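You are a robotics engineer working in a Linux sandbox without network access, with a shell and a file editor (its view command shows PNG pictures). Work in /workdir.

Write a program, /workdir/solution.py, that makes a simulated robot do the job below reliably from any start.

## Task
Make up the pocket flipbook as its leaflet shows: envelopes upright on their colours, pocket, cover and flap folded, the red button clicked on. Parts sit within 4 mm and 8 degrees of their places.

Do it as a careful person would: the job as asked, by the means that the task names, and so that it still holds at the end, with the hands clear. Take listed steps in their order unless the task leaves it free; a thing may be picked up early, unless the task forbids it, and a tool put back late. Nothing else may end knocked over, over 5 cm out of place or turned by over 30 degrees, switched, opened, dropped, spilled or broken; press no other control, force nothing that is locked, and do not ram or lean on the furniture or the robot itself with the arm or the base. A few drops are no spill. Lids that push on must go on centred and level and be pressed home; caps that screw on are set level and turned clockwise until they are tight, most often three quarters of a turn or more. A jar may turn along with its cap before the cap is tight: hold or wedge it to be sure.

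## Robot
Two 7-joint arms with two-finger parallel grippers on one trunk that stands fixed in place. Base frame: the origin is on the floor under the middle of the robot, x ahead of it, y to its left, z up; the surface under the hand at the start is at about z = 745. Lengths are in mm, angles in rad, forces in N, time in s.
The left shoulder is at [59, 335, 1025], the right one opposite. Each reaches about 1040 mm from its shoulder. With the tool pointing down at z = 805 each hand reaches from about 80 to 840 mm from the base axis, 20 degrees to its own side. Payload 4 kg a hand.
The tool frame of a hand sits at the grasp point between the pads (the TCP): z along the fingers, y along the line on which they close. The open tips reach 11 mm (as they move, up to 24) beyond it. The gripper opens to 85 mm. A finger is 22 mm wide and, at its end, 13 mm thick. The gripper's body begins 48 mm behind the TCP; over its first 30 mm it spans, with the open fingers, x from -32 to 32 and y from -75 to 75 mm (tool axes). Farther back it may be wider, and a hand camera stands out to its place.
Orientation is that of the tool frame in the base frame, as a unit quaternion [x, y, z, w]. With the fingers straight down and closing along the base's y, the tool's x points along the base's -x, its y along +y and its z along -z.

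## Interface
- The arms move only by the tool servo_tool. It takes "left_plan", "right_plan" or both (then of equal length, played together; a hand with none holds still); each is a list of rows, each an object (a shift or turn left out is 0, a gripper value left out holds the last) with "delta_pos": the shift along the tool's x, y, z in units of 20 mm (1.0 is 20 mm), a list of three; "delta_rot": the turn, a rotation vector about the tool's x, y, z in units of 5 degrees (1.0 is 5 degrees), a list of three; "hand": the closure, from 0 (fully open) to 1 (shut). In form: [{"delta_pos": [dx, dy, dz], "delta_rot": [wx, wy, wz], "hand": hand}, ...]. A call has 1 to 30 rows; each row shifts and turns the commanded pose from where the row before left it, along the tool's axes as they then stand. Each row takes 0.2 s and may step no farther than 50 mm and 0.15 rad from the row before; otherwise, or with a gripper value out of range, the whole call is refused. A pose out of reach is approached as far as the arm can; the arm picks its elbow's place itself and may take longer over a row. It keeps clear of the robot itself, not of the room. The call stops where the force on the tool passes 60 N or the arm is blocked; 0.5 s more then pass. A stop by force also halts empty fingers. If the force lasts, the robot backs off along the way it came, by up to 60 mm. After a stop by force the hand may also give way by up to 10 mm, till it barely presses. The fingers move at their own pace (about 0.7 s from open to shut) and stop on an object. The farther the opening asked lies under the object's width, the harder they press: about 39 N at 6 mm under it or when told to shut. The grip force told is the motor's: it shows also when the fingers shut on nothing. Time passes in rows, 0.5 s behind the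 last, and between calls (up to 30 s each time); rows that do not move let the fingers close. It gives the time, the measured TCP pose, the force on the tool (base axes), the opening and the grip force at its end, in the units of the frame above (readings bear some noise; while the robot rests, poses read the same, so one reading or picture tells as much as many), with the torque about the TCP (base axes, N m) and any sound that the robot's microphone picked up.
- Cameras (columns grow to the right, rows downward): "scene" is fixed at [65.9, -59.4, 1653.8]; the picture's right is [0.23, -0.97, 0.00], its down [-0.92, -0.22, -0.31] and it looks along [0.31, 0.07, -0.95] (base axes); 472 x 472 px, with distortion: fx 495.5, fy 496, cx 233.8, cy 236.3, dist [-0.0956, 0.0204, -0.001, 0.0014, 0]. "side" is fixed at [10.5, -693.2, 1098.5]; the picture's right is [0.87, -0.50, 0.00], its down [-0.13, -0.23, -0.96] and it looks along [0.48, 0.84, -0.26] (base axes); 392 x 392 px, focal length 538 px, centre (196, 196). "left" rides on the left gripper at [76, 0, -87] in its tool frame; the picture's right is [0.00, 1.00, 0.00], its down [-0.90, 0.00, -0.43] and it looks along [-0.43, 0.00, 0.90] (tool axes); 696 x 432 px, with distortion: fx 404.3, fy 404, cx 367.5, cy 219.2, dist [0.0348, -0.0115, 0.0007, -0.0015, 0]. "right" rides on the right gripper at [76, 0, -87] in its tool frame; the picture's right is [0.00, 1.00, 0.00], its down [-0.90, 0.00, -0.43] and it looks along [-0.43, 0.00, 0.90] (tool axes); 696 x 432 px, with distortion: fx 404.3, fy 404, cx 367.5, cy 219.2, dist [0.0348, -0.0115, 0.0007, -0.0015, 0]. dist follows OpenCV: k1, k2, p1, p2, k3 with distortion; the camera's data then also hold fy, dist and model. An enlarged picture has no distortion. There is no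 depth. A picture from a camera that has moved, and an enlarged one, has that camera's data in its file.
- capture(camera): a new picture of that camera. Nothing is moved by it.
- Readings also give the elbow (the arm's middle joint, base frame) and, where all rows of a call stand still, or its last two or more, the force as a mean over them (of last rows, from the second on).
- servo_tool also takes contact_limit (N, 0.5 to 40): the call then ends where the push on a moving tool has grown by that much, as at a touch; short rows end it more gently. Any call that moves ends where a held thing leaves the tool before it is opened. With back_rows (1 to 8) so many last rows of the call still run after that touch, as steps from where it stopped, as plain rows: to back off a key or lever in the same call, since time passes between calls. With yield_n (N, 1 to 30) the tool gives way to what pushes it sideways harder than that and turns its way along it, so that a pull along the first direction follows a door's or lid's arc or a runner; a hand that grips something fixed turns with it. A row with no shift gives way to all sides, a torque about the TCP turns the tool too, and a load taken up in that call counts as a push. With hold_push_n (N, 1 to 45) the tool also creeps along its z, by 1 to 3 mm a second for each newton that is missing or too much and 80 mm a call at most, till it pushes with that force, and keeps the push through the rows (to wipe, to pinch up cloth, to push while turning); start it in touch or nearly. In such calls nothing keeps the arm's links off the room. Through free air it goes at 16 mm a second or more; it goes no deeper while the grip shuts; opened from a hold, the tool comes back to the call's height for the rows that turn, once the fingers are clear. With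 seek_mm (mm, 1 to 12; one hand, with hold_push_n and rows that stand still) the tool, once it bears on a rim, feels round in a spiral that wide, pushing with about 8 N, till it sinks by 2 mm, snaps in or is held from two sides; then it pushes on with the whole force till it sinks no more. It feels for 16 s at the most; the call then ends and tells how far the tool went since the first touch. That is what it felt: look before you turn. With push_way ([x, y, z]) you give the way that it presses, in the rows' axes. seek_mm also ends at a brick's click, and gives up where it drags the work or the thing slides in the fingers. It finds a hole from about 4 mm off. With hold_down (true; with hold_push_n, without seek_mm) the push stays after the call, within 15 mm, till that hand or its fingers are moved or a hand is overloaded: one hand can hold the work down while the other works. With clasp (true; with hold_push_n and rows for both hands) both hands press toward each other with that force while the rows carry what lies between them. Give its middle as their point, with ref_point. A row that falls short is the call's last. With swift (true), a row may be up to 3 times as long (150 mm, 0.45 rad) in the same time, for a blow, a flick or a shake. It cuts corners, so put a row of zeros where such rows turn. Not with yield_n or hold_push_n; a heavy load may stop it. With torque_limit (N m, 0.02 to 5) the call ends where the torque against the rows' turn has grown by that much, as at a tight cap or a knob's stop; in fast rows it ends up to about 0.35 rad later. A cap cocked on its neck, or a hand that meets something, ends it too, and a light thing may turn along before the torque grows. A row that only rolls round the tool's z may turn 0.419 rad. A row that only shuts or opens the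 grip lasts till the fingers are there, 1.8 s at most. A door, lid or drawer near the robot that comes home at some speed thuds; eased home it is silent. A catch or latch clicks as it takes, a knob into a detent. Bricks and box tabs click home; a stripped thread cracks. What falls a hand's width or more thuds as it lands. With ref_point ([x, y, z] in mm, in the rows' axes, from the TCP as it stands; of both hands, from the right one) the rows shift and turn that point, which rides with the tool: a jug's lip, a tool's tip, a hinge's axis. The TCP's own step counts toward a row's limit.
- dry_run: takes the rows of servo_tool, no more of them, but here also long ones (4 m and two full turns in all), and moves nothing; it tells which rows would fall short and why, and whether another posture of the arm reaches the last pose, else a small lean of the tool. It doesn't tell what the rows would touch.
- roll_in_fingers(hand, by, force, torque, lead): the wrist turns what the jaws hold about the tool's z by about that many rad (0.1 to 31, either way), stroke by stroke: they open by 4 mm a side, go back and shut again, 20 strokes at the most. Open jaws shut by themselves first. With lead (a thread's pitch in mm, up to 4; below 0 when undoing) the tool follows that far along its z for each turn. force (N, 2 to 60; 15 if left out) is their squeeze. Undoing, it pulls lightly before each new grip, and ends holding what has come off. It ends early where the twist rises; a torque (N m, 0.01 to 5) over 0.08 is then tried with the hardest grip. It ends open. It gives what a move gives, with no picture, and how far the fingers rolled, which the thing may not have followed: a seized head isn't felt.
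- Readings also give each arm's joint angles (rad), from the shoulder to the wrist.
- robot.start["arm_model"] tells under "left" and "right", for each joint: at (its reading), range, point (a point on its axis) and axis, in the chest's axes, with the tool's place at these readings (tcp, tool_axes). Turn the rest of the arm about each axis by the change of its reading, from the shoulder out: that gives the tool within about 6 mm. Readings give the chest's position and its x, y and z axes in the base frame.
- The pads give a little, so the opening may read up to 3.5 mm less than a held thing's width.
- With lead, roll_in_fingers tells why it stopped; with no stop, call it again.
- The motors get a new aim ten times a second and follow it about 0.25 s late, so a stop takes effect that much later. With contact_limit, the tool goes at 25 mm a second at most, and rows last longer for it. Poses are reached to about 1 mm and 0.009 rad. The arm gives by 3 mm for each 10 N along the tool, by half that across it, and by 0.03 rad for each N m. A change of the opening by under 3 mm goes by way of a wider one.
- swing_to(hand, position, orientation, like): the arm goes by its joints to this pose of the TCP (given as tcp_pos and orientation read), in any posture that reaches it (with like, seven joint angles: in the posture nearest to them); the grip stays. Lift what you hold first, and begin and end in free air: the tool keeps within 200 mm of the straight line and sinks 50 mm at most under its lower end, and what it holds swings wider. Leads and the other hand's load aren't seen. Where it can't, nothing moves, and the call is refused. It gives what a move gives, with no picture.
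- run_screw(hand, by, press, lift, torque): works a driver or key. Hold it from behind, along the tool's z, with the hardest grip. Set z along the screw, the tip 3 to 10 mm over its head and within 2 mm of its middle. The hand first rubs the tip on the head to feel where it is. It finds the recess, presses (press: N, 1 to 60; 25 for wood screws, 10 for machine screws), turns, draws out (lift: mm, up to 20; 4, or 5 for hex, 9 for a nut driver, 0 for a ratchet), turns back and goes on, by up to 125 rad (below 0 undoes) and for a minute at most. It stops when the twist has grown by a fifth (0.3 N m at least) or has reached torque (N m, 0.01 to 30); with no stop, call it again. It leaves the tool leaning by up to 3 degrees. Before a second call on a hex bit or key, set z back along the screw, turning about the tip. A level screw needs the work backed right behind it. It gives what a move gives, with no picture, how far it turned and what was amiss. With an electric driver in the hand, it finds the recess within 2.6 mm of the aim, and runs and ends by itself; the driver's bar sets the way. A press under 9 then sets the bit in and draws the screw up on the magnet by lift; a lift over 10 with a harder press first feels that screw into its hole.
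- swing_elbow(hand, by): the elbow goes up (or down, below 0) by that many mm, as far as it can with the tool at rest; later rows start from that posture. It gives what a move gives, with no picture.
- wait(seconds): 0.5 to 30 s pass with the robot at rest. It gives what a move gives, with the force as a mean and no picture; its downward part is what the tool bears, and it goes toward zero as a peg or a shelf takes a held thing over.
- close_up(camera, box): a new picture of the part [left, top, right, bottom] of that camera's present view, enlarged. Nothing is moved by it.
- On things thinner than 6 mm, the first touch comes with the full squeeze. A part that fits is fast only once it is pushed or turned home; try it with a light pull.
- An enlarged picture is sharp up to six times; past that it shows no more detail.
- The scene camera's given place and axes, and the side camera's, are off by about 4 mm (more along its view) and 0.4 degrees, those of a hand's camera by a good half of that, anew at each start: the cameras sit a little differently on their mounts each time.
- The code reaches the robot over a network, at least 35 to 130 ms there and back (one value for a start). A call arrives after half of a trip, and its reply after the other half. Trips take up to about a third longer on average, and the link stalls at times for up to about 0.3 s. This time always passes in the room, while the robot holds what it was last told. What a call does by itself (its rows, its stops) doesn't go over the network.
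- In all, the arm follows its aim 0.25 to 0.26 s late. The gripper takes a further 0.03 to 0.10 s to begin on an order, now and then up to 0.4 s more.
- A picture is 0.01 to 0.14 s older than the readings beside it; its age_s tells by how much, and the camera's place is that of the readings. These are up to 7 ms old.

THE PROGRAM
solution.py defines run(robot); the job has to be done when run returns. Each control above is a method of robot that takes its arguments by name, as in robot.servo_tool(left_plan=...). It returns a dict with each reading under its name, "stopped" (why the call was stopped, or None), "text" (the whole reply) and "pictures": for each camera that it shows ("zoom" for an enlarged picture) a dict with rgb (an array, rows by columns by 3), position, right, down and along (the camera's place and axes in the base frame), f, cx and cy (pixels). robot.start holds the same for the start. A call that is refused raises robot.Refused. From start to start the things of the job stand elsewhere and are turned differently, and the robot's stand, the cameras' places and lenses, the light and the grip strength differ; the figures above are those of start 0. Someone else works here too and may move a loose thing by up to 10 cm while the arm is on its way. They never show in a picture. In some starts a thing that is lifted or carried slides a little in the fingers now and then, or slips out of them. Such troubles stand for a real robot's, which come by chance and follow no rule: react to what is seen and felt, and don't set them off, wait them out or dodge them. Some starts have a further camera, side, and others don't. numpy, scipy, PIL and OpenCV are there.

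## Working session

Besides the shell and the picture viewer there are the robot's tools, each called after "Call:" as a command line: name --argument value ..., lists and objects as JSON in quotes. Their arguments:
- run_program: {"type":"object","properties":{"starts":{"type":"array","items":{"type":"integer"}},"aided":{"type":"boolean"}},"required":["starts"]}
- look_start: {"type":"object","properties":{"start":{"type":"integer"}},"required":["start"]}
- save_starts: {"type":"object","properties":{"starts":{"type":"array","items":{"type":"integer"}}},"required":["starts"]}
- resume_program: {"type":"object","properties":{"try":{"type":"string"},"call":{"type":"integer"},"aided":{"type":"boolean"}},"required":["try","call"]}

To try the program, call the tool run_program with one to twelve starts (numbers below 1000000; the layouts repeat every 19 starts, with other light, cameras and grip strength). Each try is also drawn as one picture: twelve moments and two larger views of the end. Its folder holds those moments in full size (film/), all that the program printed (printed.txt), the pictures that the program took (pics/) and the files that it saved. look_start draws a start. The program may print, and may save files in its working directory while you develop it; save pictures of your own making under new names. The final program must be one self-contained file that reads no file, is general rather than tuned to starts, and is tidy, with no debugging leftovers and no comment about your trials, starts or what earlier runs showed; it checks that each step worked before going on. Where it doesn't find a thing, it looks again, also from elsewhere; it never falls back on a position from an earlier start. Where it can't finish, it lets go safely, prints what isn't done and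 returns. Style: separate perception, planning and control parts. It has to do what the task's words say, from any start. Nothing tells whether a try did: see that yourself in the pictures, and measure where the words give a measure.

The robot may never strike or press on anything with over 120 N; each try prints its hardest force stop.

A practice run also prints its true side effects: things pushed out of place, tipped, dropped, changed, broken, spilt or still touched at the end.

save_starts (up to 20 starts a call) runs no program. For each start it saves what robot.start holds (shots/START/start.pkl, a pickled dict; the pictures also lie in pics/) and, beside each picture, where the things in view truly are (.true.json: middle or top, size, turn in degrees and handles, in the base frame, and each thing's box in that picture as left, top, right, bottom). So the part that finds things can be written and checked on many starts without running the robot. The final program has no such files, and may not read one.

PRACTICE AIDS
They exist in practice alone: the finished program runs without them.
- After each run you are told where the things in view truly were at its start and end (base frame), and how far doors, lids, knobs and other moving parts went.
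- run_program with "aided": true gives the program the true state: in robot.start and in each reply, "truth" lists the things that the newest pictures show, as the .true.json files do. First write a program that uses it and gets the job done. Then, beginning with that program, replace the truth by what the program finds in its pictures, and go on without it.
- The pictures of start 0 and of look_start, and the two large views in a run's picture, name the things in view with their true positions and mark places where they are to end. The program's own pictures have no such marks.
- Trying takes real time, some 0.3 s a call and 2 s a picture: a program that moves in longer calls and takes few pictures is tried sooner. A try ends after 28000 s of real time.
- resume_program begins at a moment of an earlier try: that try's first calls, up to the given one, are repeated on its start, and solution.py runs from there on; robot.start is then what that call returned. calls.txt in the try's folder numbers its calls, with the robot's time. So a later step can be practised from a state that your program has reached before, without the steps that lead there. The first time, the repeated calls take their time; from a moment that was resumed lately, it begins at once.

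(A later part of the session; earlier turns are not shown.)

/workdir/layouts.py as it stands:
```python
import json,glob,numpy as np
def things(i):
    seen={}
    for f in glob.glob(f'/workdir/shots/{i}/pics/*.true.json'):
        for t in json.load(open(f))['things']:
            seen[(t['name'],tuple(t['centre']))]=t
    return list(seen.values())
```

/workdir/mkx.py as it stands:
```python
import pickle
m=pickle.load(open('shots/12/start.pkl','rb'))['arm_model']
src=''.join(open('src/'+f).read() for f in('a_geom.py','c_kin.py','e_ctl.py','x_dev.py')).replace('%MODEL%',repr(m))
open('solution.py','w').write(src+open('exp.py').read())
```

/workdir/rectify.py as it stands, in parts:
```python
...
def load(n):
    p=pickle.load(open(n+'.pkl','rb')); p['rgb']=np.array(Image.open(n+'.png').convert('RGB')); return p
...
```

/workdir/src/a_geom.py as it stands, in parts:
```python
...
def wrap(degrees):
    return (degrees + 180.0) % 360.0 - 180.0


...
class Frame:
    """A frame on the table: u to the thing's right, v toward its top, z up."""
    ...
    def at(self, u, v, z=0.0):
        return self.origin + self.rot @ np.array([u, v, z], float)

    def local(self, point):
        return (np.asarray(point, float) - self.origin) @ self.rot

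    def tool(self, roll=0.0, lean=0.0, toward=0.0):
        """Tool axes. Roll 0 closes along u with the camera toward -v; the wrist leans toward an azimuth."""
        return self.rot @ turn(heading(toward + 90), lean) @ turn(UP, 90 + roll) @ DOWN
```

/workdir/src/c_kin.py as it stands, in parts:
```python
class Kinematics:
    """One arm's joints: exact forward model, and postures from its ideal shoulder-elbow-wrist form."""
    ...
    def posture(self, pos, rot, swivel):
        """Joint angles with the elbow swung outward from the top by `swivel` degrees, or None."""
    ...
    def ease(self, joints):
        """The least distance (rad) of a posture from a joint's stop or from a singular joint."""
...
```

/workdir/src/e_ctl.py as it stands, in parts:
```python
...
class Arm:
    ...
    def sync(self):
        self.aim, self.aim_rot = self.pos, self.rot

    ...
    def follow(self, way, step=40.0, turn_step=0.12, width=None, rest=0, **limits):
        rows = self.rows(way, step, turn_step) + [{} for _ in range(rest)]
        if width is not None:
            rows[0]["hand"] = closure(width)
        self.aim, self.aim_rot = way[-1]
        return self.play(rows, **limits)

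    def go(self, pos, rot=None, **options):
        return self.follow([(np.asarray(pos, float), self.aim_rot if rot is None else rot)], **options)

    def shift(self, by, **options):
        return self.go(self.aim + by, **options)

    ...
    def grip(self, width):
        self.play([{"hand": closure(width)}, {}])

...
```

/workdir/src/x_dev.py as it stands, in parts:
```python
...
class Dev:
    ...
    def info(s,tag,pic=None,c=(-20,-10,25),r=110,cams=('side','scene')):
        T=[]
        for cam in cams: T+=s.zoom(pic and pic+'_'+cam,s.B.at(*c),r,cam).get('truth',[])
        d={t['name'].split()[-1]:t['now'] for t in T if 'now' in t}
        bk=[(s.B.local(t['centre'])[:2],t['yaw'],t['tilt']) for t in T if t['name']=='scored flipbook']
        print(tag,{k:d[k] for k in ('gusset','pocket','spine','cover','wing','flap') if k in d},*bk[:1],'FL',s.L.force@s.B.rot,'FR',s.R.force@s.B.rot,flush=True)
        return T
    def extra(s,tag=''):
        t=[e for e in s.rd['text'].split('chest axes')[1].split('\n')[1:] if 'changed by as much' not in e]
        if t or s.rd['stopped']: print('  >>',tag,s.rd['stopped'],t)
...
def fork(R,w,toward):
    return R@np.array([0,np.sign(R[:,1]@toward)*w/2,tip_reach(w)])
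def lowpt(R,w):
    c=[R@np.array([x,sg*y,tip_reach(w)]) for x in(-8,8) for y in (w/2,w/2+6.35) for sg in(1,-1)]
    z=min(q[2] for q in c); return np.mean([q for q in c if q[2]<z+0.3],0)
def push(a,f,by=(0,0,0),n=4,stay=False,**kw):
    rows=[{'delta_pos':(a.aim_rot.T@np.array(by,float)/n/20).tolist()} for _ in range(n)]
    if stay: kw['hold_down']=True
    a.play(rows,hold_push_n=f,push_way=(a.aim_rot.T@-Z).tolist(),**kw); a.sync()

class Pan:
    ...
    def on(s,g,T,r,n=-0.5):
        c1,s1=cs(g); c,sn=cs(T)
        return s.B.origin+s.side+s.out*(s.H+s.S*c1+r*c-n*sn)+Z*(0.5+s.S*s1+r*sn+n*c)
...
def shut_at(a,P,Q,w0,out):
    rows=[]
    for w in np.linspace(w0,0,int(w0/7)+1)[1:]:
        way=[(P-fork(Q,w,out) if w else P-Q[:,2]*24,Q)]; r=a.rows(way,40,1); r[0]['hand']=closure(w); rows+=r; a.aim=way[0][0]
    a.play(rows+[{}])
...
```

View /workdir/view/a.png

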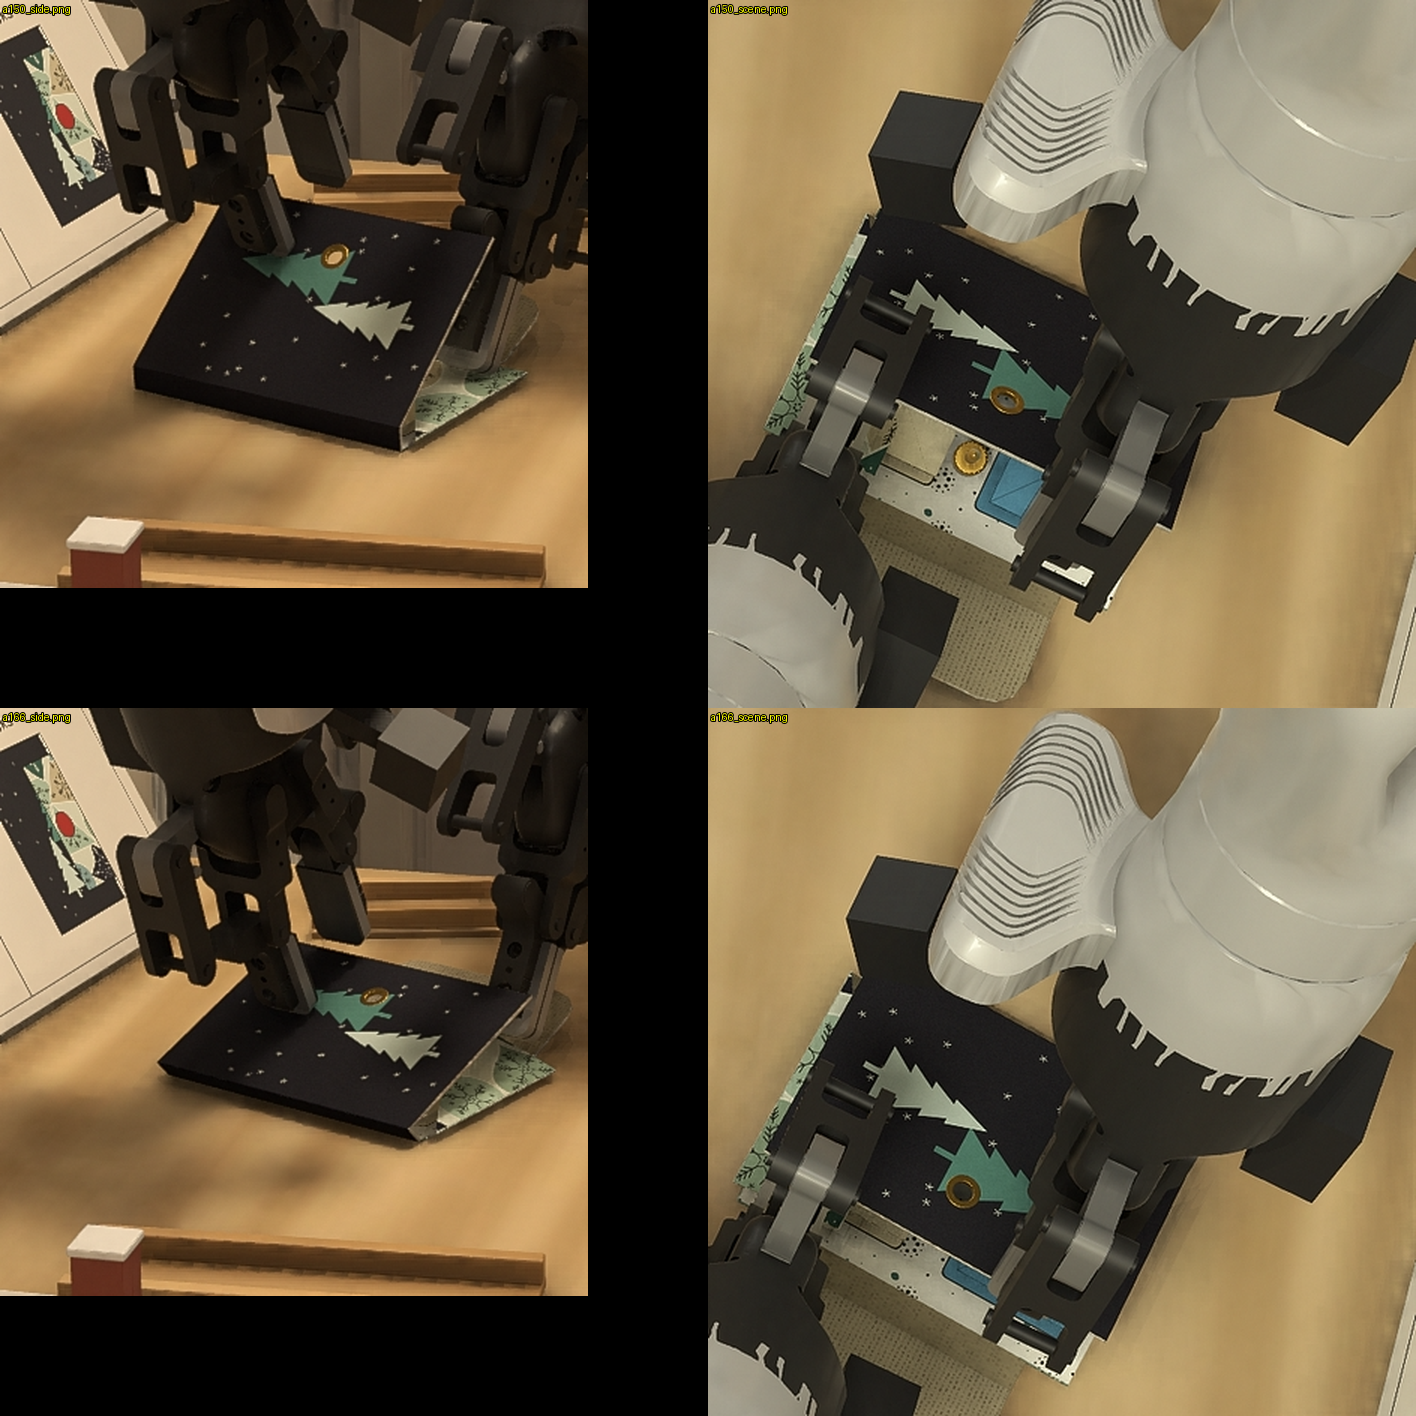

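```bash
cd /workdir
cat > t3.py <<'EOF'
exec(open('src/a_geom.py').read()+open('src/c_kin.py').read())
import pickle
from layouts import things
np.set_printoptions(precision=0,suppress=True,linewidth=190)
s=pickle.load(open(f'shots/12/start.pkl','rb'))
K={h:Kinematics(s['arm_model'][h],np.array(s['chest position'])) for h in('left','right')}
def ok(h,B,pts,roll,lean,az):
    Q=B.tool(roll,lean,az); k=K[h]
    return max(min(k.ease(k.posture(B.at(*p)-24*Q[:,2],Q,sw)) for p in pts) for sw in range(-20,91,10))
def mx(h,B,pts,roll,az):
    r=-1
    for l in range(0,56,5):
        if ok(h,B,pts,roll,l,az)>0.12: r=l
        elif r>=0: break
    return r
import json
LAY={}
for i in range(19):
    T=things(i); g=lambda n:[t for t in T if t['name']==n]
    b=g('scored flipbook')[0]; B=Frame(*b['centre'][:2],b['yaw'])
    rests=sorted({(tuple(t['centre'][:2]),t['yaw']) for t in g('envelope rest')},key=lambda r:-r[0][1])
    bt=g('closure button'); lf=g('pocket flipbook leaflet')
    LAY[i]=dict(book=[*b['centre'][:2],b['yaw']],rests=[[*r[0],r[1]] for r in rests],button=bt[0]['centre'][:2] if bt else None,leaflet=[*lf[0]['centre'][:2],lf[0]['yaw']] if lf else None)
    print(i,LAY[i]['book'],'rests',[(B.local([*r[0],0])[:2],round(wrap(r[1]-b['yaw']-90))) for r in rests],'btn',B.local(bt[0]['centre'])[:2] if bt else None,'leaf',(B.local(lf[0]['centre'])[:2],round(wrap(lf[0]['yaw']-b['yaw']))) if lf else None,
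      '| Lcov',mx('left',B,[(-138,30,4)],0,180),'Rpock',mx('right',B,[(29,-104,4)],90,-90),'Rflap',mx('right',B,[(92,-25,4)],0,0),'Rhold',mx('right',B,[(43,-45,4)],90,0),'Lhold',mx('left',B,[(-22,8,4)],-90,180))
json.dump(LAY,open('lay.json','w'))
EOF
python3 t3.py | sed 's/array//g'
```

```text
0 [326.0, 0.0, -69.0] rests [(([-148.,  144.]), -14), (([204., -10.]), -16)] btn [ 53. 150.] leaf (([ 73., 304.]), -20) | Lcov 10 Rpock 15 Rflap 55 Rhold 55 Lhold 25
1 [380.0, -39.0, -78.0] rests [(([-217.,  -23.]), -4), (([131.,   2.]), -3)] btn [ 13. 108.] leaf (([  2., 268.]), -11) | Lcov 55 Rpock 15 Rflap 55 Rhold 55 Lhold 55
2 [360.0, -34.0, -102.0] rests [(([-202.,  -76.]), 12), (([148.,  36.]), 12)] btn [ 99. -73.] leaf (([-61., 202.]), 7) | Lcov 55 Rpock 55 Rflap 15 Rhold 20 Lhold 55
3 [452.0, -33.0, -86.0] rests [(([-164.,   -3.]), 6), (([199., -16.]), -4)] btn [102.   2.] leaf None | Lcov 55 Rpock 40 Rflap 55 Rhold 55 Lhold 55
4 [521.0, -45.0, -111.0] rests [(([-179.,  140.]), -21), (([143., -45.]), -23)] btn [   7. -119.] leaf None | Lcov 55 Rpock 55 Rflap 55 Rhold 55 Lhold 55
5 [381.0, -38.0, -96.0] rests [(([-245.,  -38.]), 9), (([136., -29.]), -10)] btn [-144. -121.] leaf (([-83., 219.]), 19) | Lcov 55 Rpock 55 Rflap 55 Rhold 35 Lhold 55
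6 [456.0, 78.0, -67.0] rests [(([-222.,   25.]), -26), (([124., -76.]), -18)] btn [ 163. -164.] leaf None | Lcov 55 Rpock 50 Rflap 55 Rhold 55 Lhold 55
7 [372.0, 70.0, -110.0] rests [(([-144., -122.]), 33), (([190.,  33.]), -1)] btn [176. 204.] leaf (([-81., 278.]), 21) | Lcov 55 Rpock 55 Rflap 30 Rhold 35 Lhold 55
8 [342.0, -61.0, -105.0] rests [(([-177.,  -68.]), 2), (([177.,  53.]), 16)] btn [123.  -7.] leaf (([-98., 278.]), 19) | Lcov 55 Rpock 55 Rflap 10 Rhold 15 Lhold 55
9 [387.0, 105.0, -99.0] rests [(([198.,  10.]), 25)] btn [ 25. 107.] leaf None | Lcov 55 Rpock 55 Rflap 55 Rhold 55 Lhold 55
10 [428.0, 43.0, -67.0] rests [(([-164.,  131.]), -36), (([159., -42.]), -19)] btn [  76. -130.] leaf None | Lcov 55 Rpock 30 Rflap 55 Rhold 55 Lhold 55
11 [373.0, -65.0, -92.0] rests [(([-227.,   22.]), 1), (([143., -62.]), -1)] btn [-157.  102.] leaf (([-84., 282.]), 16) | Lcov 55 Rpock 20 Rflap 55 Rhold 55 Lhold 55
12 [481.0, -29.0, -109.0] rests [(([-159.,  -98.]), 22)] btn [ -31. -162.] leaf None | Lcov 55 Rpock 55 Rflap 55 Rhold 55 Lhold 55
13 [381.0, -88.0, -74.0] rests [(([-176.,   22.]), -17), (([193., -73.]), -32)] btn [-73. -85.] leaf (([ 86., 230.]), -13) | Lcov 40 Rpock 5 Rflap 55 Rhold 55 Lhold 55
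14 [382.0, -55.0, -86.0] rests [(([-221.,   10.]), -10), (([119., -82.]), -28)] btn [-121. -137.] leaf (([-34., 282.]), -16) | Lcov 55 Rpock 20 Rflap 55 Rhold 55 Lhold 55
15 [430.0, -76.0, -97.0] rests [(([-185.,   25.]), 10), (([186., -56.]), 0)] btn [219. 127.] leaf None | Lcov 55 Rpock 55 Rflap 55 Rhold 55 Lhold 55
16 [429.0, -41.0, -100.0] rests [(([-175., -106.]), 12), (([192., -24.]), -10)] btn [ 93. -45.] leaf (([-13., 201.]), 14) | Lcov 55 Rpock 55 Rflap 55 Rhold 55 Lhold 55
17 [437.0, -16.0, -104.0] rests [(([-164.,  -79.]), 34), (([156.,  97.]), 29)] btn [  24. -118.] leaf (([-88., 259.]), 16) | Lcov 55 Rpock 55 Rflap 55 Rhold 55 Lhold 55
18 [354.0, -19.0, -94.0] rests [(([-209.,   14.]), -15), (([165.,  60.]), -7)] btn [130. -97.] leaf (([-25., 284.]), 4) | Lcov 55 Rpock 55 Rflap 30 Rhold 30 Lhold 55
```

```bash
cd /workdir && cat > exp.py <<'EOF'
def run(robot):
    B=Frame(482,-29.2,-108.9); d=Dev(robot,B); L,R=d.L,d.R
    P=Pan(B,180,43,8.7,83,(0,28,0)); V=(-20,0,40)
    w=34; Q=B.tool(0,25,180); off=fork(Q,w,P.out)
    QR=B.tool(0,32,0); oR=lowpt(QR,0)
    R.shift(4*Z,step=2); print(B.local(R.pos+oR),R.force); R.sync()
    R.go(B.at(44,-42,8)-oR,step=4)
    R.go(B.at(44,-42,-4)-oR,step=2,contact_limit=3); push(R,12,stay=True); print(B.local(R.pos+oR)); d.info('hop','hop',V)
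    L.grip(w); d.info('open',None,V)
    L.follow([(P.on(85,100,64)-off,Q)]+[(P.on(95,t,64)-off,Q) for t in range(108,145,6)],step=8,rest=1); d.info('144',None,V)
    L.follow([(P.on(95,t,64)-off,Q) for t in (150,155,160)],step=8,rest=1); d.info('160','a160',V)
    R.sync(); R.follow([(B.at(u,v,z)-oR,QR) for u,v,z in ((46,-42,8),(58,-42,18),(70,-20,18))],step=4); d.info('off',None,V)
    R.go(B.at(70,-20,-3)-oR,step=3,contact_limit=4); push(R,14,stay=True); d.info('flap held',None,V)
    L.follow([(P.on(95,165,64)-off,Q)],step=3)
    shut_at(L,P.on(95,165,64),Q,w,P.out); d.info('shut','shut',V)
    off=lowpt(Q,0)
    L.follow([(P.on(90,167,r)-off,Q) for r in (50,28)],step=5); d.info('in','in',V)
    L.shift(-20*Z,step=2,contact_limit=4); print('touch',B.local(L.pos+off)); d.info('touch','touch',V)
    for k in range(6):
        push(L,8,(2.5 if k else 0)*B.u,n=3); print(B.local(L.pos+off)); d.extra(); d.info(f'drag{k}',f'drag{k}',V)
        if B.local(L.pos+off)[2]<10: break
EOF
python3 mkx.py
```

```text
(no output)
```

Call:
resume_program --try "runs/023_start12" --call 145 --aided true

```text
start 12: the program ran to its end; ended at 234 s after 37 calls; force stops 0; side effects: folio flap is still touched; folio blue is still touched; picture: runs/024_start12/film.png
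truly, at the start (base frame, mm): scored flipbook middle [481.0, -29.0, 755.0], turned -109.0 degrees; hook-backed envelope middle [483.0, 156.0, 759.0], turned -87.0 degrees; hook-backed envelope middle [431.0, -257.0, 759.0], turned -75.0 degrees; hook-backed envelope middle [514.0, -235.0, 759.0], turned -75.0 degrees; hook-backed envelope middle [397.0, 151.0, 759.0], turned -87.0 degrees; closure button middle [338.0, 53.0, 751.0], turned -123.0 degrees; snowy roof middle [472.0, 248.0, 775.0], turned -90.0 degrees; window wall middle [569.0, 280.0, 780.0], turned -90.0 degrees; tall fir half middle [631.0, 260.0, 797.0], turned -90.0 degrees; envelope rest middle [440.0, 153.0, 751.0], turned 3.0 degrees; gable wall middle [631.0, 344.0, 806.0], turned -90.0 degrees; scored flipbook cover middle [511.0, 60.0, 751.0], turned to 6.9 degrees (shut 90.0, open 0.0); short fir half middle [569.0, 364.0, 785.0], turned -90.0 degrees; battery tea light middle [370.0, 255.0, 763.0], turned -90.0 degrees; scored flipbook spine middle [496.0, 16.0, 746.0], turned to -0.0 degrees (shut 90.0, open 0.0); scored flipbook gusset middle [422.0, -9.0, 746.0], turned to -0.0 degrees (shut 90.0, open 0.0)
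truly, at the end (base frame, mm): scored flipbook middle [487.0, -43.0, 755.0], turned -109.0 degrees; hook-backed envelope middle [547.0, 34.0, 752.0], turned -110.0 degrees; hook-backed envelope middle [488.0, 54.0, 752.0], turned -110.0 degrees; hook-backed envelope middle [519.0, -52.0, 748.0], turned -109.0 degrees; hook-backed envelope middle [460.0, -31.0, 748.0], turned -110.0 degrees; closure button middle [338.0, 53.0, 751.0], turned -123.0 degrees; scored flipbook spine middle [502.0, 1.0, 746.0], turned to 0.5 degrees (shut 90.0, open 0.0); scored flipbook closure flap middle [463.0, -111.0, 746.0], turned to 0.1 degrees (shut 90.0, open 0.0); scored flipbook wing middle [470.0, -89.0, 746.0], turned to -0.1 degrees (shut 90.0, open 0.0); scored flipbook pocket middle [428.0, -35.0, 762.0], turned to 85.6 degrees (shut 90.0, open 0.0); scored flipbook cover middle [518.0, 45.0, 750.0], turned to 4.9 degrees (shut 90.0, open 0.0); scored flipbook gusset middle [428.0, -23.0, 747.0], turned to 27.4 degrees (shut 90.0, open 0.0); envelope rest middle [472.0, -246.0, 751.0], turned 15.0 degrees; envelope rest middle [440.0, 153.0, 751.0], turned 3.0 degrees; pocket flipbook leaflet middle [722.0, -27.0, 878.0], turned -99.0 degrees; snowy roof middle [472.0, 248.0, 775.0], turned -90.0 degrees
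truly, parts that move: scored flipbook cover turns from 90 (shut) to 0 (open) degrees: 6.9 at the start, 3.3 to 6.9 on the way, 4.9 at the end; scored flipbook spine turns from 90 (shut) to 0 (open) degrees: -0 at the start, -1.3 to 0.5 on the way, 0.5 at the end; scored flipbook gusset turns from 90 (shut) to 0 (open) degrees: -0 at the start, -0 to 50.2 on the way, 27.4 at the end; scored flipbook pocket turns from 90 (shut) to 0 (open) degrees: 133.6 at the start, 85.6 to 133.6 on the way, 85.6 at the end; scored flipbook wing turns from 90 (shut) to 0 (open) degrees: 0.5 at the start, -5.6 to 0.6 on the way, -0.1 at the end; scored flipbook closure flap turns from 90 (shut) to 0 (open) degrees: 22 at the start, 0.1 to 22 on the way, 0.1 at the end
[ 31.  -44.7   4.2] [-0.2 -4.3 13.5]
[ 43.1 -44.9   4.4]
hop {'gusset': 48.8, 'pocket': 130.6, 'spine': 0.2, 'cover': 3.7, 'wing': 0.6, 'flap': 22.0} (array([12.8, -0.9]), -108.0, 0) FL [-0.2  0.2  0.4] FR [ 0.9 -0.  12.8]
open {'gusset': 49.3, 'pocket': 130.2, 'spine': 0.2, 'cover': 3.7, 'wing': 0.6, 'flap': 22.0} (array([12.8, -0.9]), -108.0, 0) FL [-1.1 -0.5 -0.2] FR [-0.4 -1.4 13. ]
144 {'gusset': 50.0, 'pocket': 129.6, 'spine': 0.2, 'cover': 3.7, 'wing': 0.6, 'flap': 22.0} (array([12.8, -0.9]), -108.0, 0) FL [-0.1  0.9 -0.8] FR [ 0.  -0.4 11.7]
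160 {'gusset': 50.2, 'pocket': 129.4, 'spine': 0.2, 'cover': 3.7, 'wing': 0.6, 'flap': 22.0} (array([12.8, -0.9]), -108.0, 0) FL [ 0.1 -0.4 -0.3] FR [-0.2 -0.2 10.9]
off {'gusset': 27.4, 'pocket': 85.7, 'spine': -1.0, 'cover': 5.0, 'wing': 0.6, 'flap': 22.0} (array([12.7,  8.6]), -109.0, 0) FL [ 0.2  0.5 -0.9] FR [0.2 0.2 0.1]
flap held {'gusset': 27.4, 'pocket': 85.6, 'spine': -1.3, 'cover': 4.9, 'wing': -5.4, 'flap': 5.1} (array([11.4,  9.2]), -109.0, 0) FL [-0.1 -0.1 -0.2] FR [ 1.4 -0.8 14.5]
shut {'gusset': 27.4, 'pocket': 85.6, 'spine': -1.3, 'cover': 4.9, 'wing': -5.4, 'flap': 5.1} (array([11.4,  9.2]), -109.0, 0) FL [ 0.1 -0.7 -0.2] FR [ 1.7 -1.5 14.8]
in {'gusset': 27.4, 'pocket': 85.6, 'spine': -1.3, 'cover': 4.9, 'wing': -5.4, 'flap': 5.1} (array([11.4,  9.2]), -109.0, 0) FL [-0.6  0.1  0.2] FR [ 2.3 -1.1 14.8]
touch [-15.7  27.4   4.5]
touch {'gusset': 27.4, 'pocket': 85.6, 'spine': 0.2, 'cover': 4.9, 'wing': -1.1, 'flap': 1.1} (array([11.4,  9.2]), -109.0, 0) FL [0.1 0.3 1.3] FR [ 1.7 -1.  14.1]
[-15.9  27.7   3.6]
drag0 {'gusset': 27.4, 'pocket': 85.6, 'spine': 0.5, 'cover': 4.9, 'wing': -0.1, 'flap': 0.1} (array([11.4,  9.2]), -109.0, 0) FL [-1.2 -1.5  7.5] FR [ 1.  -0.5 15.4]
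```

```bash
cd /workdir && sed -n 119,131p runs/023_start12/calls.txt | tr '\n' ';'; echo; sed -n 119,131p runs/024_start12/calls.txt | tr '\n' ';'; echo; head -5 runs/023_start12/printed.txt; ls runs/024_start12/film
```

```text
119 168.7 s servo_tool;120 182.9 s swing_to;121 184.8 s servo_tool;122 186.4 s servo_tool;123 187.2 s servo_tool;124 189.4 s servo_tool;125 191.2 s servo_tool;126 191.3 s capture;127 191.4 s close_up;128 191.4 s capture;129 191.5 s close_up;130 193.5 s servo_tool;131 193.6 s close_up;
119 168.7 s servo_tool;120 182.9 s swing_to;121 184.6 s servo_tool;122 186.2 s servo_tool;123 187.0 s servo_tool;124 189.2 s servo_tool;125 191.0 s servo_tool;126 191.1 s capture;127 191.2 s close_up;128 191.3 s capture;129 191.3 s close_up;130 193.3 s servo_tool;131 193.4 s close_up;
swing left 80 0.58 [-0.39, 1.27, -1.57, 1.41, 0.93, 1.33, 2.48]
table [-138.8   27.6    4.1] [ 0.  -0.9  0.6]
edge [-134.    27.6    4.9] [ 1.9  1.2 -0.7]
[-0.2 -0.4  0. ]
(22, 3.2, 7) {'gusset': 47.8, 'pocket': 131.6, 'spine': 6.5, 'cover': 14.4, 'wing': 0.6, 'flap': 22.0} (array([-0.7, -0.2]), -109.0, 0) FL [-1.4 -0.6 -0.1] FR [ 3.6  1.3 21.3]
00_166s.png
01_183s.png
02_183s.png
03_193s.png
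04_205s.png
05_205s.png
06_210s.png
07_210s.png
08_221s.png
09_234s.png
10_234s.png
11_234s.png
```

```bash
cd /workdir && ls && wc -l src/* && cat mkx.py
```

```text
coll.py
d1.py
exp.py
kin.py
lay.json
layouts.py
lib0.py
lib1.py
mk.sh
mkx.py
mont.py
pics
rectify.py
runs
shots
solution.py
src
start0
t1.py
t2.py
t3.py
view
   50 src/a_geom.py
   61 src/c_kin.py
   99 src/e_ctl.py
   83 src/x_dev.py
  293 total
import pickle
m=pickle.load(open('shots/12/start.pkl','rb'))['arm_model']
src=''.join(open('src/'+f).read() for f in('a_geom.py','c_kin.py','e_ctl.py','x_dev.py')).replace('%MODEL%',repr(m))
open('solution.py','w').write(src+open('exp.py').read())
```

```bash
cd /workdir && cat src/a_geom.py src/c_kin.py src/e_ctl.py src/x_dev.py
```

```text
import numpy as np
import cv2
from functools import lru_cache
from scipy.spatial import cKDTree
from scipy.spatial.transform import Rotation

UP = np.array([0.0, 0.0, 1.0])
DOWN = np.diag([-1.0, 1.0, -1.0])
TABLE = 745.0
FULL_OPEN = 85.5
PAD = 6.35


def turn(axis, degrees):
    axis = np.asarray(axis, float)
    return Rotation.from_rotvec(axis / np.linalg.norm(axis) * np.radians(degrees)).as_matrix()


def heading(degrees):
    a = np.radians(degrees)
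    return np.array([np.cos(a), np.sin(a), 0.0])


def wrap(degrees):
    return (degrees + 180.0) % 360.0 - 180.0


def tip_reach(width):
    """How far the fingertips stand out beyond the TCP at this opening."""
    return float(np.interp(width, [0, 20, 43, 60, 73, 85], [24, 24, 22.1, 19, 15.3, 10.8]))


class Frame:
    """A frame on the table: u to the thing's right, v toward its top, z up."""

    def __init__(self, x, y, yaw, z=TABLE):
        self.origin = np.array([x, y, z], float)
        self.yaw = float(yaw)
        self.rot = turn(UP, yaw)
        self.u, self.v = self.rot[:, 0], self.rot[:, 1]

    def at(self, u, v, z=0.0):
        return self.origin + self.rot @ np.array([u, v, z], float)

    def local(self, point):
        return (np.asarray(point, float) - self.origin) @ self.rot

    def tool(self, roll=0.0, lean=0.0, toward=0.0):
        """Tool axes. Roll 0 closes along u with the camera toward -v; the wrist leans toward an azimuth."""
        return self.rot @ turn(heading(toward + 90), lean) @ turn(UP, 90 + roll) @ DOWN


class Kinematics:
    """One arm's joints: exact forward model, and postures from its ideal shoulder-elbow-wrist form."""

    def __init__(self, model, chest):
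        self.at = np.array(model["at"])
        self.range = np.array(model["range"])
        self.points = np.array(model["point"]) + chest
        self.axes = np.array(model["axis"])
        self.axes /= np.linalg.norm(self.axes, axis=1)[:, None]
        self.tcp = np.array(model["tcp"]) + chest
        self.rot = Rotation.from_matrix(np.array(model["tool_axes"]).T).as_matrix()
        tcp, self.rot_zero, points, axes = self.forward(np.zeros(7))
        self.signs = np.sign([axes[i][1 if i % 2 else 2] for i in range(7)])
        self.shoulder = np.array([points[0][0], points[0][1], points[1][2]])
        self.upper, self.fore, self.hand = np.diff([points[1][2], points[3][2], points[5][2], tcp[2]])
        self.outward = np.sign(self.shoulder[1])

    def forward(self, joints):
        rot, shift, points, axes = np.eye(3), np.zeros(3), [], []
        turns = Rotation.from_rotvec(self.axes * (joints - self.at)[:, None]).as_matrix()
        for axis, point, step in zip(self.axes, self.points, turns):
            points.append(rot @ point + shift)
            axes.append(rot @ axis)
            shift = shift + rot @ (point - step @ point)
            rot = rot @ step
        return rot @ self.tcp + shift, rot @ self.rot, np.array(points), np.array(axes)

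    def posture(self, pos, rot, swivel):
        """Joint angles with the elbow swung outward from the top by `swivel` degrees, or None."""
        wrist = pos - self.hand * rot[:, 2]
        span = np.linalg.norm(wrist - self.shoulder)
        bend = (span ** 2 - self.upper ** 2 - self.fore ** 2) / (2 * self.upper * self.fore)
        if abs(bend) >= 1:
            return None
        line = (wrist - self.shoulder) / span
        top = UP - line * line[2]
        top /= np.linalg.norm(top)
        angle = np.radians(swivel)
        out = np.cos(angle) * top + np.sin(angle) * self.outward * np.cross(top, line)
        along = (span ** 2 + self.upper ** 2 - self.fore ** 2) / (2 * span)
        elbow = self.shoulder + along * line + np.sqrt(self.upper ** 2 - along ** 2) * out
        upper, fore = (elbow - self.shoulder) / self.upper, (wrist - elbow) / self.fore
        hinge = np.cross(upper, fore)
        hinge /= np.linalg.norm(hinge)
        first = zyz(np.column_stack([np.cross(hinge, upper), hinge, upper]))
        last = zyz(np.array([np.cross(hinge, fore), hinge, fore]) @ rot @ self.rot_zero.T)
        return np.array([*first, np.arccos(bend), *last]) * self.signs

    def ease(self, joints):
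        """The least distance (rad) of a posture from a joint's stop or from a singular joint."""
        if joints is None:
            return -1.0
        room = np.minimum(joints - self.range[:, 0], self.range[:, 1] - joints)
        room[3] = min(3 * (self.range[3, 1] - joints[3]), joints[3] - 0.2)
        return float(min(room.min(), abs(joints[1]) - 0.05, abs(joints[5]) - 0.1))


def zyz(m):
    return np.arctan2(m[1, 2], m[0, 2]), np.arccos(np.clip(m[2, 2], -1, 1)), np.arctan2(m[2, 1], -m[2, 0])


class Failed(Exception):
    """A step could not be done."""


class Arm:
    """One arm: keeps the pose that was commanded and turns waypoints into rows."""

    def __init__(self, robot, name, readings):
        self.robot, self.name, self.readings = robot, name, readings
        self.model = Kinematics(robot.start["arm_model"][name], np.array(readings["chest position"]))
        self.short = False
        self.sync()

    @property
    def pos(self):
        return np.array(self.readings[self.name + "_tcp_pos"], float)

    @property
    def rot(self):
        return Rotation.from_quat(self.readings[self.name + "_orientation"]).as_matrix()

    @property
    def force(self):
        return np.array(self.readings[self.name + "_ft_force"], float)

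    @property
    def width(self):
        return float(self.readings[self.name + "_gripper_width"])

    @property
    def squeeze(self):
        return float(self.readings[self.name + "_finger_force"])

    @property
    def joints(self):
        return np.array(self.readings[self.name + "_joint angles"], float)

    def sync(self):
        self.aim, self.aim_rot = self.pos, self.rot

    def rows(self, way, step, turn_step):
        pos, rot, rows = self.aim, self.aim_rot, []
        for goal, goal_rot in way:
            spin = Rotation.from_matrix(rot.T @ goal_rot).as_rotvec()
            count = max(1, int(np.ceil(max(np.linalg.norm(goal - pos) / step, np.linalg.norm(spin) / turn_step))))
            for _ in range(count):
                rows.append({"delta_pos": (rot.T @ (goal - pos) / count / 20).tolist(),
                             "delta_rot": (np.degrees(spin / count) / 5).tolist()})
                rot = rot @ Rotation.from_rotvec(spin / count).as_matrix()
            pos = goal
        return rows

    def play(self, rows, **limits):
        """Run rows; True if a touch stopped them."""
        self.short = False
        for first in range(0, len(rows), 30):
            reply = self.robot.servo_tool(**{self.name + "_plan": rows[first:first + 30]}, **limits)
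            self.readings.update(reply)
            self.short = "out of reach" in reply["text"]
            if reply["stopped"] or self.short:
                self.sync()
                return bool(reply["stopped"])
        return False

    def follow(self, way, step=40.0, turn_step=0.12, width=None, rest=0, **limits):
        rows = self.rows(way, step, turn_step) + [{} for _ in range(rest)]
        if width is not None:
            rows[0]["hand"] = closure(width)
        self.aim, self.aim_rot = way[-1]
        return self.play(rows, **limits)

    def go(self, pos, rot=None, **options):
        return self.follow([(np.asarray(pos, float), self.aim_rot if rot is None else rot)], **options)

    def shift(self, by, **options):
        return self.go(self.aim + by, **options)

    def trim(self, pos, within=0.6):
        """In free air, take out the error with which the pose was reached."""
        for _ in range(3):
            error = pos - self.pos
            if np.linalg.norm(error) < within:
                return
            self.shift(0.7 * error)

    def grip(self, width):
        self.play([{"hand": closure(width)}, {}])

    def swing(self, pos, rot, joints):
        self.readings.update(self.robot.swing_to(
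            hand=self.name, position=pos.tolist(), orientation=Rotation.from_matrix(rot).as_quat().tolist(),
            like=joints.tolist()))
        self.aim, self.aim_rot = pos, rot


def closure(width):
    return float(np.clip(1 - width / FULL_OPEN, 0, 1))

# ---- experiment helpers
import pickle
from PIL import Image
np.set_printoptions(precision=1,suppress=True,linewidth=170)
Z=UP
MODEL=%MODEL%
def cs(a): return np.cos(np.radians(a)),np.sin(np.radians(a))
def proj(pic,P):
    d=np.atleast_2d(P)-pic['position']
    x=d@pic['right']/(d@pic['along']);y=d@pic['down']/(d@pic['along'])
    if 'dist' in pic:
        k1,k2,p1,p2,k3=pic['dist'];r2=x*x+y*y;k=1+k1*r2+k2*r2**2+k3*r2**3
        x,y=x*k+2*p1*x*y+p2*(r2+2*x*x),y*k+p1*(r2+2*y*y)+2*p2*x*y
    return np.c_[pic['cx']+pic['f']*x,pic['cy']+pic.get('fy',pic['f'])*y]
def save(pic,name):
    Image.fromarray(pic['rgb']).save(name+'.png')
    pickle.dump({k:v for k,v in pic.items() if k!='rgb'},open(name+'.pkl','wb'))
class Dev:
    def __init__(s,robot,B):
        s.r=robot; s.B=B; s.rd=dict(robot.start)
        if 'arm_model' not in robot.start: robot.start['arm_model']=MODEL
        s.L=Arm(robot,'left',s.rd); s.R=Arm(robot,'right',s.rd); s.cams={}
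    def cam(s,c):
        if c not in s.cams or c in('left','right'): s.cams[c]=s.r.capture(camera=c)['pictures'][c]
        return s.cams[c]
    def zoom(s,name,c,r=70,cam='side'):
        pic=s.cam(cam); H,W=pic['rgb'].shape[:2]
        u,v=proj(pic,c)[0]; r=r*pic['f']/np.linalg.norm(c-pic['position'])
        o=s.r.close_up(camera=cam,box=[int(b) for b in np.clip([u-r,v-r,u+r,v+r],0,[W,H,W,H])])
        if name: save(o['pictures']['zoom'],name)
        return o
    def info(s,tag,pic=None,c=(-20,-10,25),r=110,cams=('side','scene')):
        T=[]
        for cam in cams: T+=s.zoom(pic and pic+'_'+cam,s.B.at(*c),r,cam).get('truth',[])
        d={t['name'].split()[-1]:t['now'] for t in T if 'now' in t}
        bk=[(s.B.local(t['centre'])[:2],t['yaw'],t['tilt']) for t in T if t['name']=='scored flipbook']
        print(tag,{k:d[k] for k in ('gusset','pocket','spine','cover','wing','flap') if k in d},*bk[:1],'FL',s.L.force@s.B.rot,'FR',s.R.force@s.B.rot,flush=True)
        return T
    def extra(s,tag=''):
        t=[e for e in s.rd['text'].split('chest axes')[1].split('\n')[1:] if 'changed by as much' not in e]
        if t or s.rd['stopped']: print('  >>',tag,s.rd['stopped'],t)
    def swing(s,a,poses,width=None):
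        best=max(range(-20,81,10),key=lambda sw:min(a.model.ease(a.model.posture(p,R,sw)) for p,R in poses)-abs(sw-30)*0.002)
        p,R=poses[0]; q=a.model.posture(p,R,best)
        print('swing',a.name,best,round(min(a.model.ease(a.model.posture(p,R,best)) for p,R in poses),2),np.round(q,2).tolist())
        if a.pos[2]<860: a.go([*a.pos[:2],880],step=30)
        if width is not None: a.grip(width)
        a.swing(p,R,q)
    def park(s,a): s.swing(a,[(np.array([400,330*a.model.outward,950]),turn(Z,-60*-a.model.outward)@DOWN)])
    def hold(s,a,u,v,z,R,w=0,f=4):
        off=lowpt(R,w); B=s.B
        s.swing(a,[(B.at(u,v,z+100)-off,R),(B.at(u,v,z)-off,R)],w)
        a.go(B.at(u,v,z+8)-off,R,step=20)
        a.go(B.at(u,v,z-6)-off,R,step=2,contact_limit=2); print('hold',B.local(a.pos+off))
        push(a,f,stay=True)
def fork(R,w,toward):
    return R@np.array([0,np.sign(R[:,1]@toward)*w/2,tip_reach(w)])
def lowpt(R,w):
    c=[R@np.array([x,sg*y,tip_reach(w)]) for x in(-8,8) for y in (w/2,w/2+6.35) for sg in(1,-1)]
    z=min(q[2] for q in c); return np.mean([q for q in c if q[2]<z+0.3],0)
def push(a,f,by=(0,0,0),n=4,stay=False,**kw):
    rows=[{'delta_pos':(a.aim_rot.T@np.array(by,float)/n/20).tolist()} for _ in range(n)]
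    if stay: kw['hold_down']=True
    a.play(rows,hold_push_n=f,push_way=(a.aim_rot.T@-Z).tolist(),**kw); a.sync()

class Pan:
    def __init__(s,B,az,H,S,Lp,side): s.B=B; s.az=az; s.out=B.rot@heading(az); s.H=H; s.S=S; s.L=Lp; s.side=B.rot@np.array(side,float)
    def on(s,g,T,r,n=-0.5):
        c1,s1=cs(g); c,sn=cs(T)
        return s.B.origin+s.side+s.out*(s.H+s.S*c1+r*c-n*sn)+Z*(0.5+s.S*s1+r*sn+n*c)
    def edge(s,T,lap,g=0):
        return s.on(g,T,s.L)-lap*(s.out*cs(65)[0]+Z*cs(65)[1])
def shut_at(a,P,Q,w0,out):
    rows=[]
    for w in np.linspace(w0,0,int(w0/7)+1)[1:]:
        way=[(P-fork(Q,w,out) if w else P-Q[:,2]*24,Q)]; r=a.rows(way,40,1); r[0]['hand']=closure(w); rows+=r; a.aim=way[0][0]
    a.play(rows+[{}])
def both(d,wl,wr):
    rl=sum([d.L.rows([w],1e3,10) if not setattr(d.L,'nx',w) and False else one(d.L,w) for w in wl],[]); rr=sum([one(d.R,w) for w in wr],[])
    d.rd.update(d.r.servo_tool(left_plan=rl,right_plan=rr))
def one(a,w):
    r=a.rows([w],1e3,10); a.aim,a.aim_rot=w; return r
```

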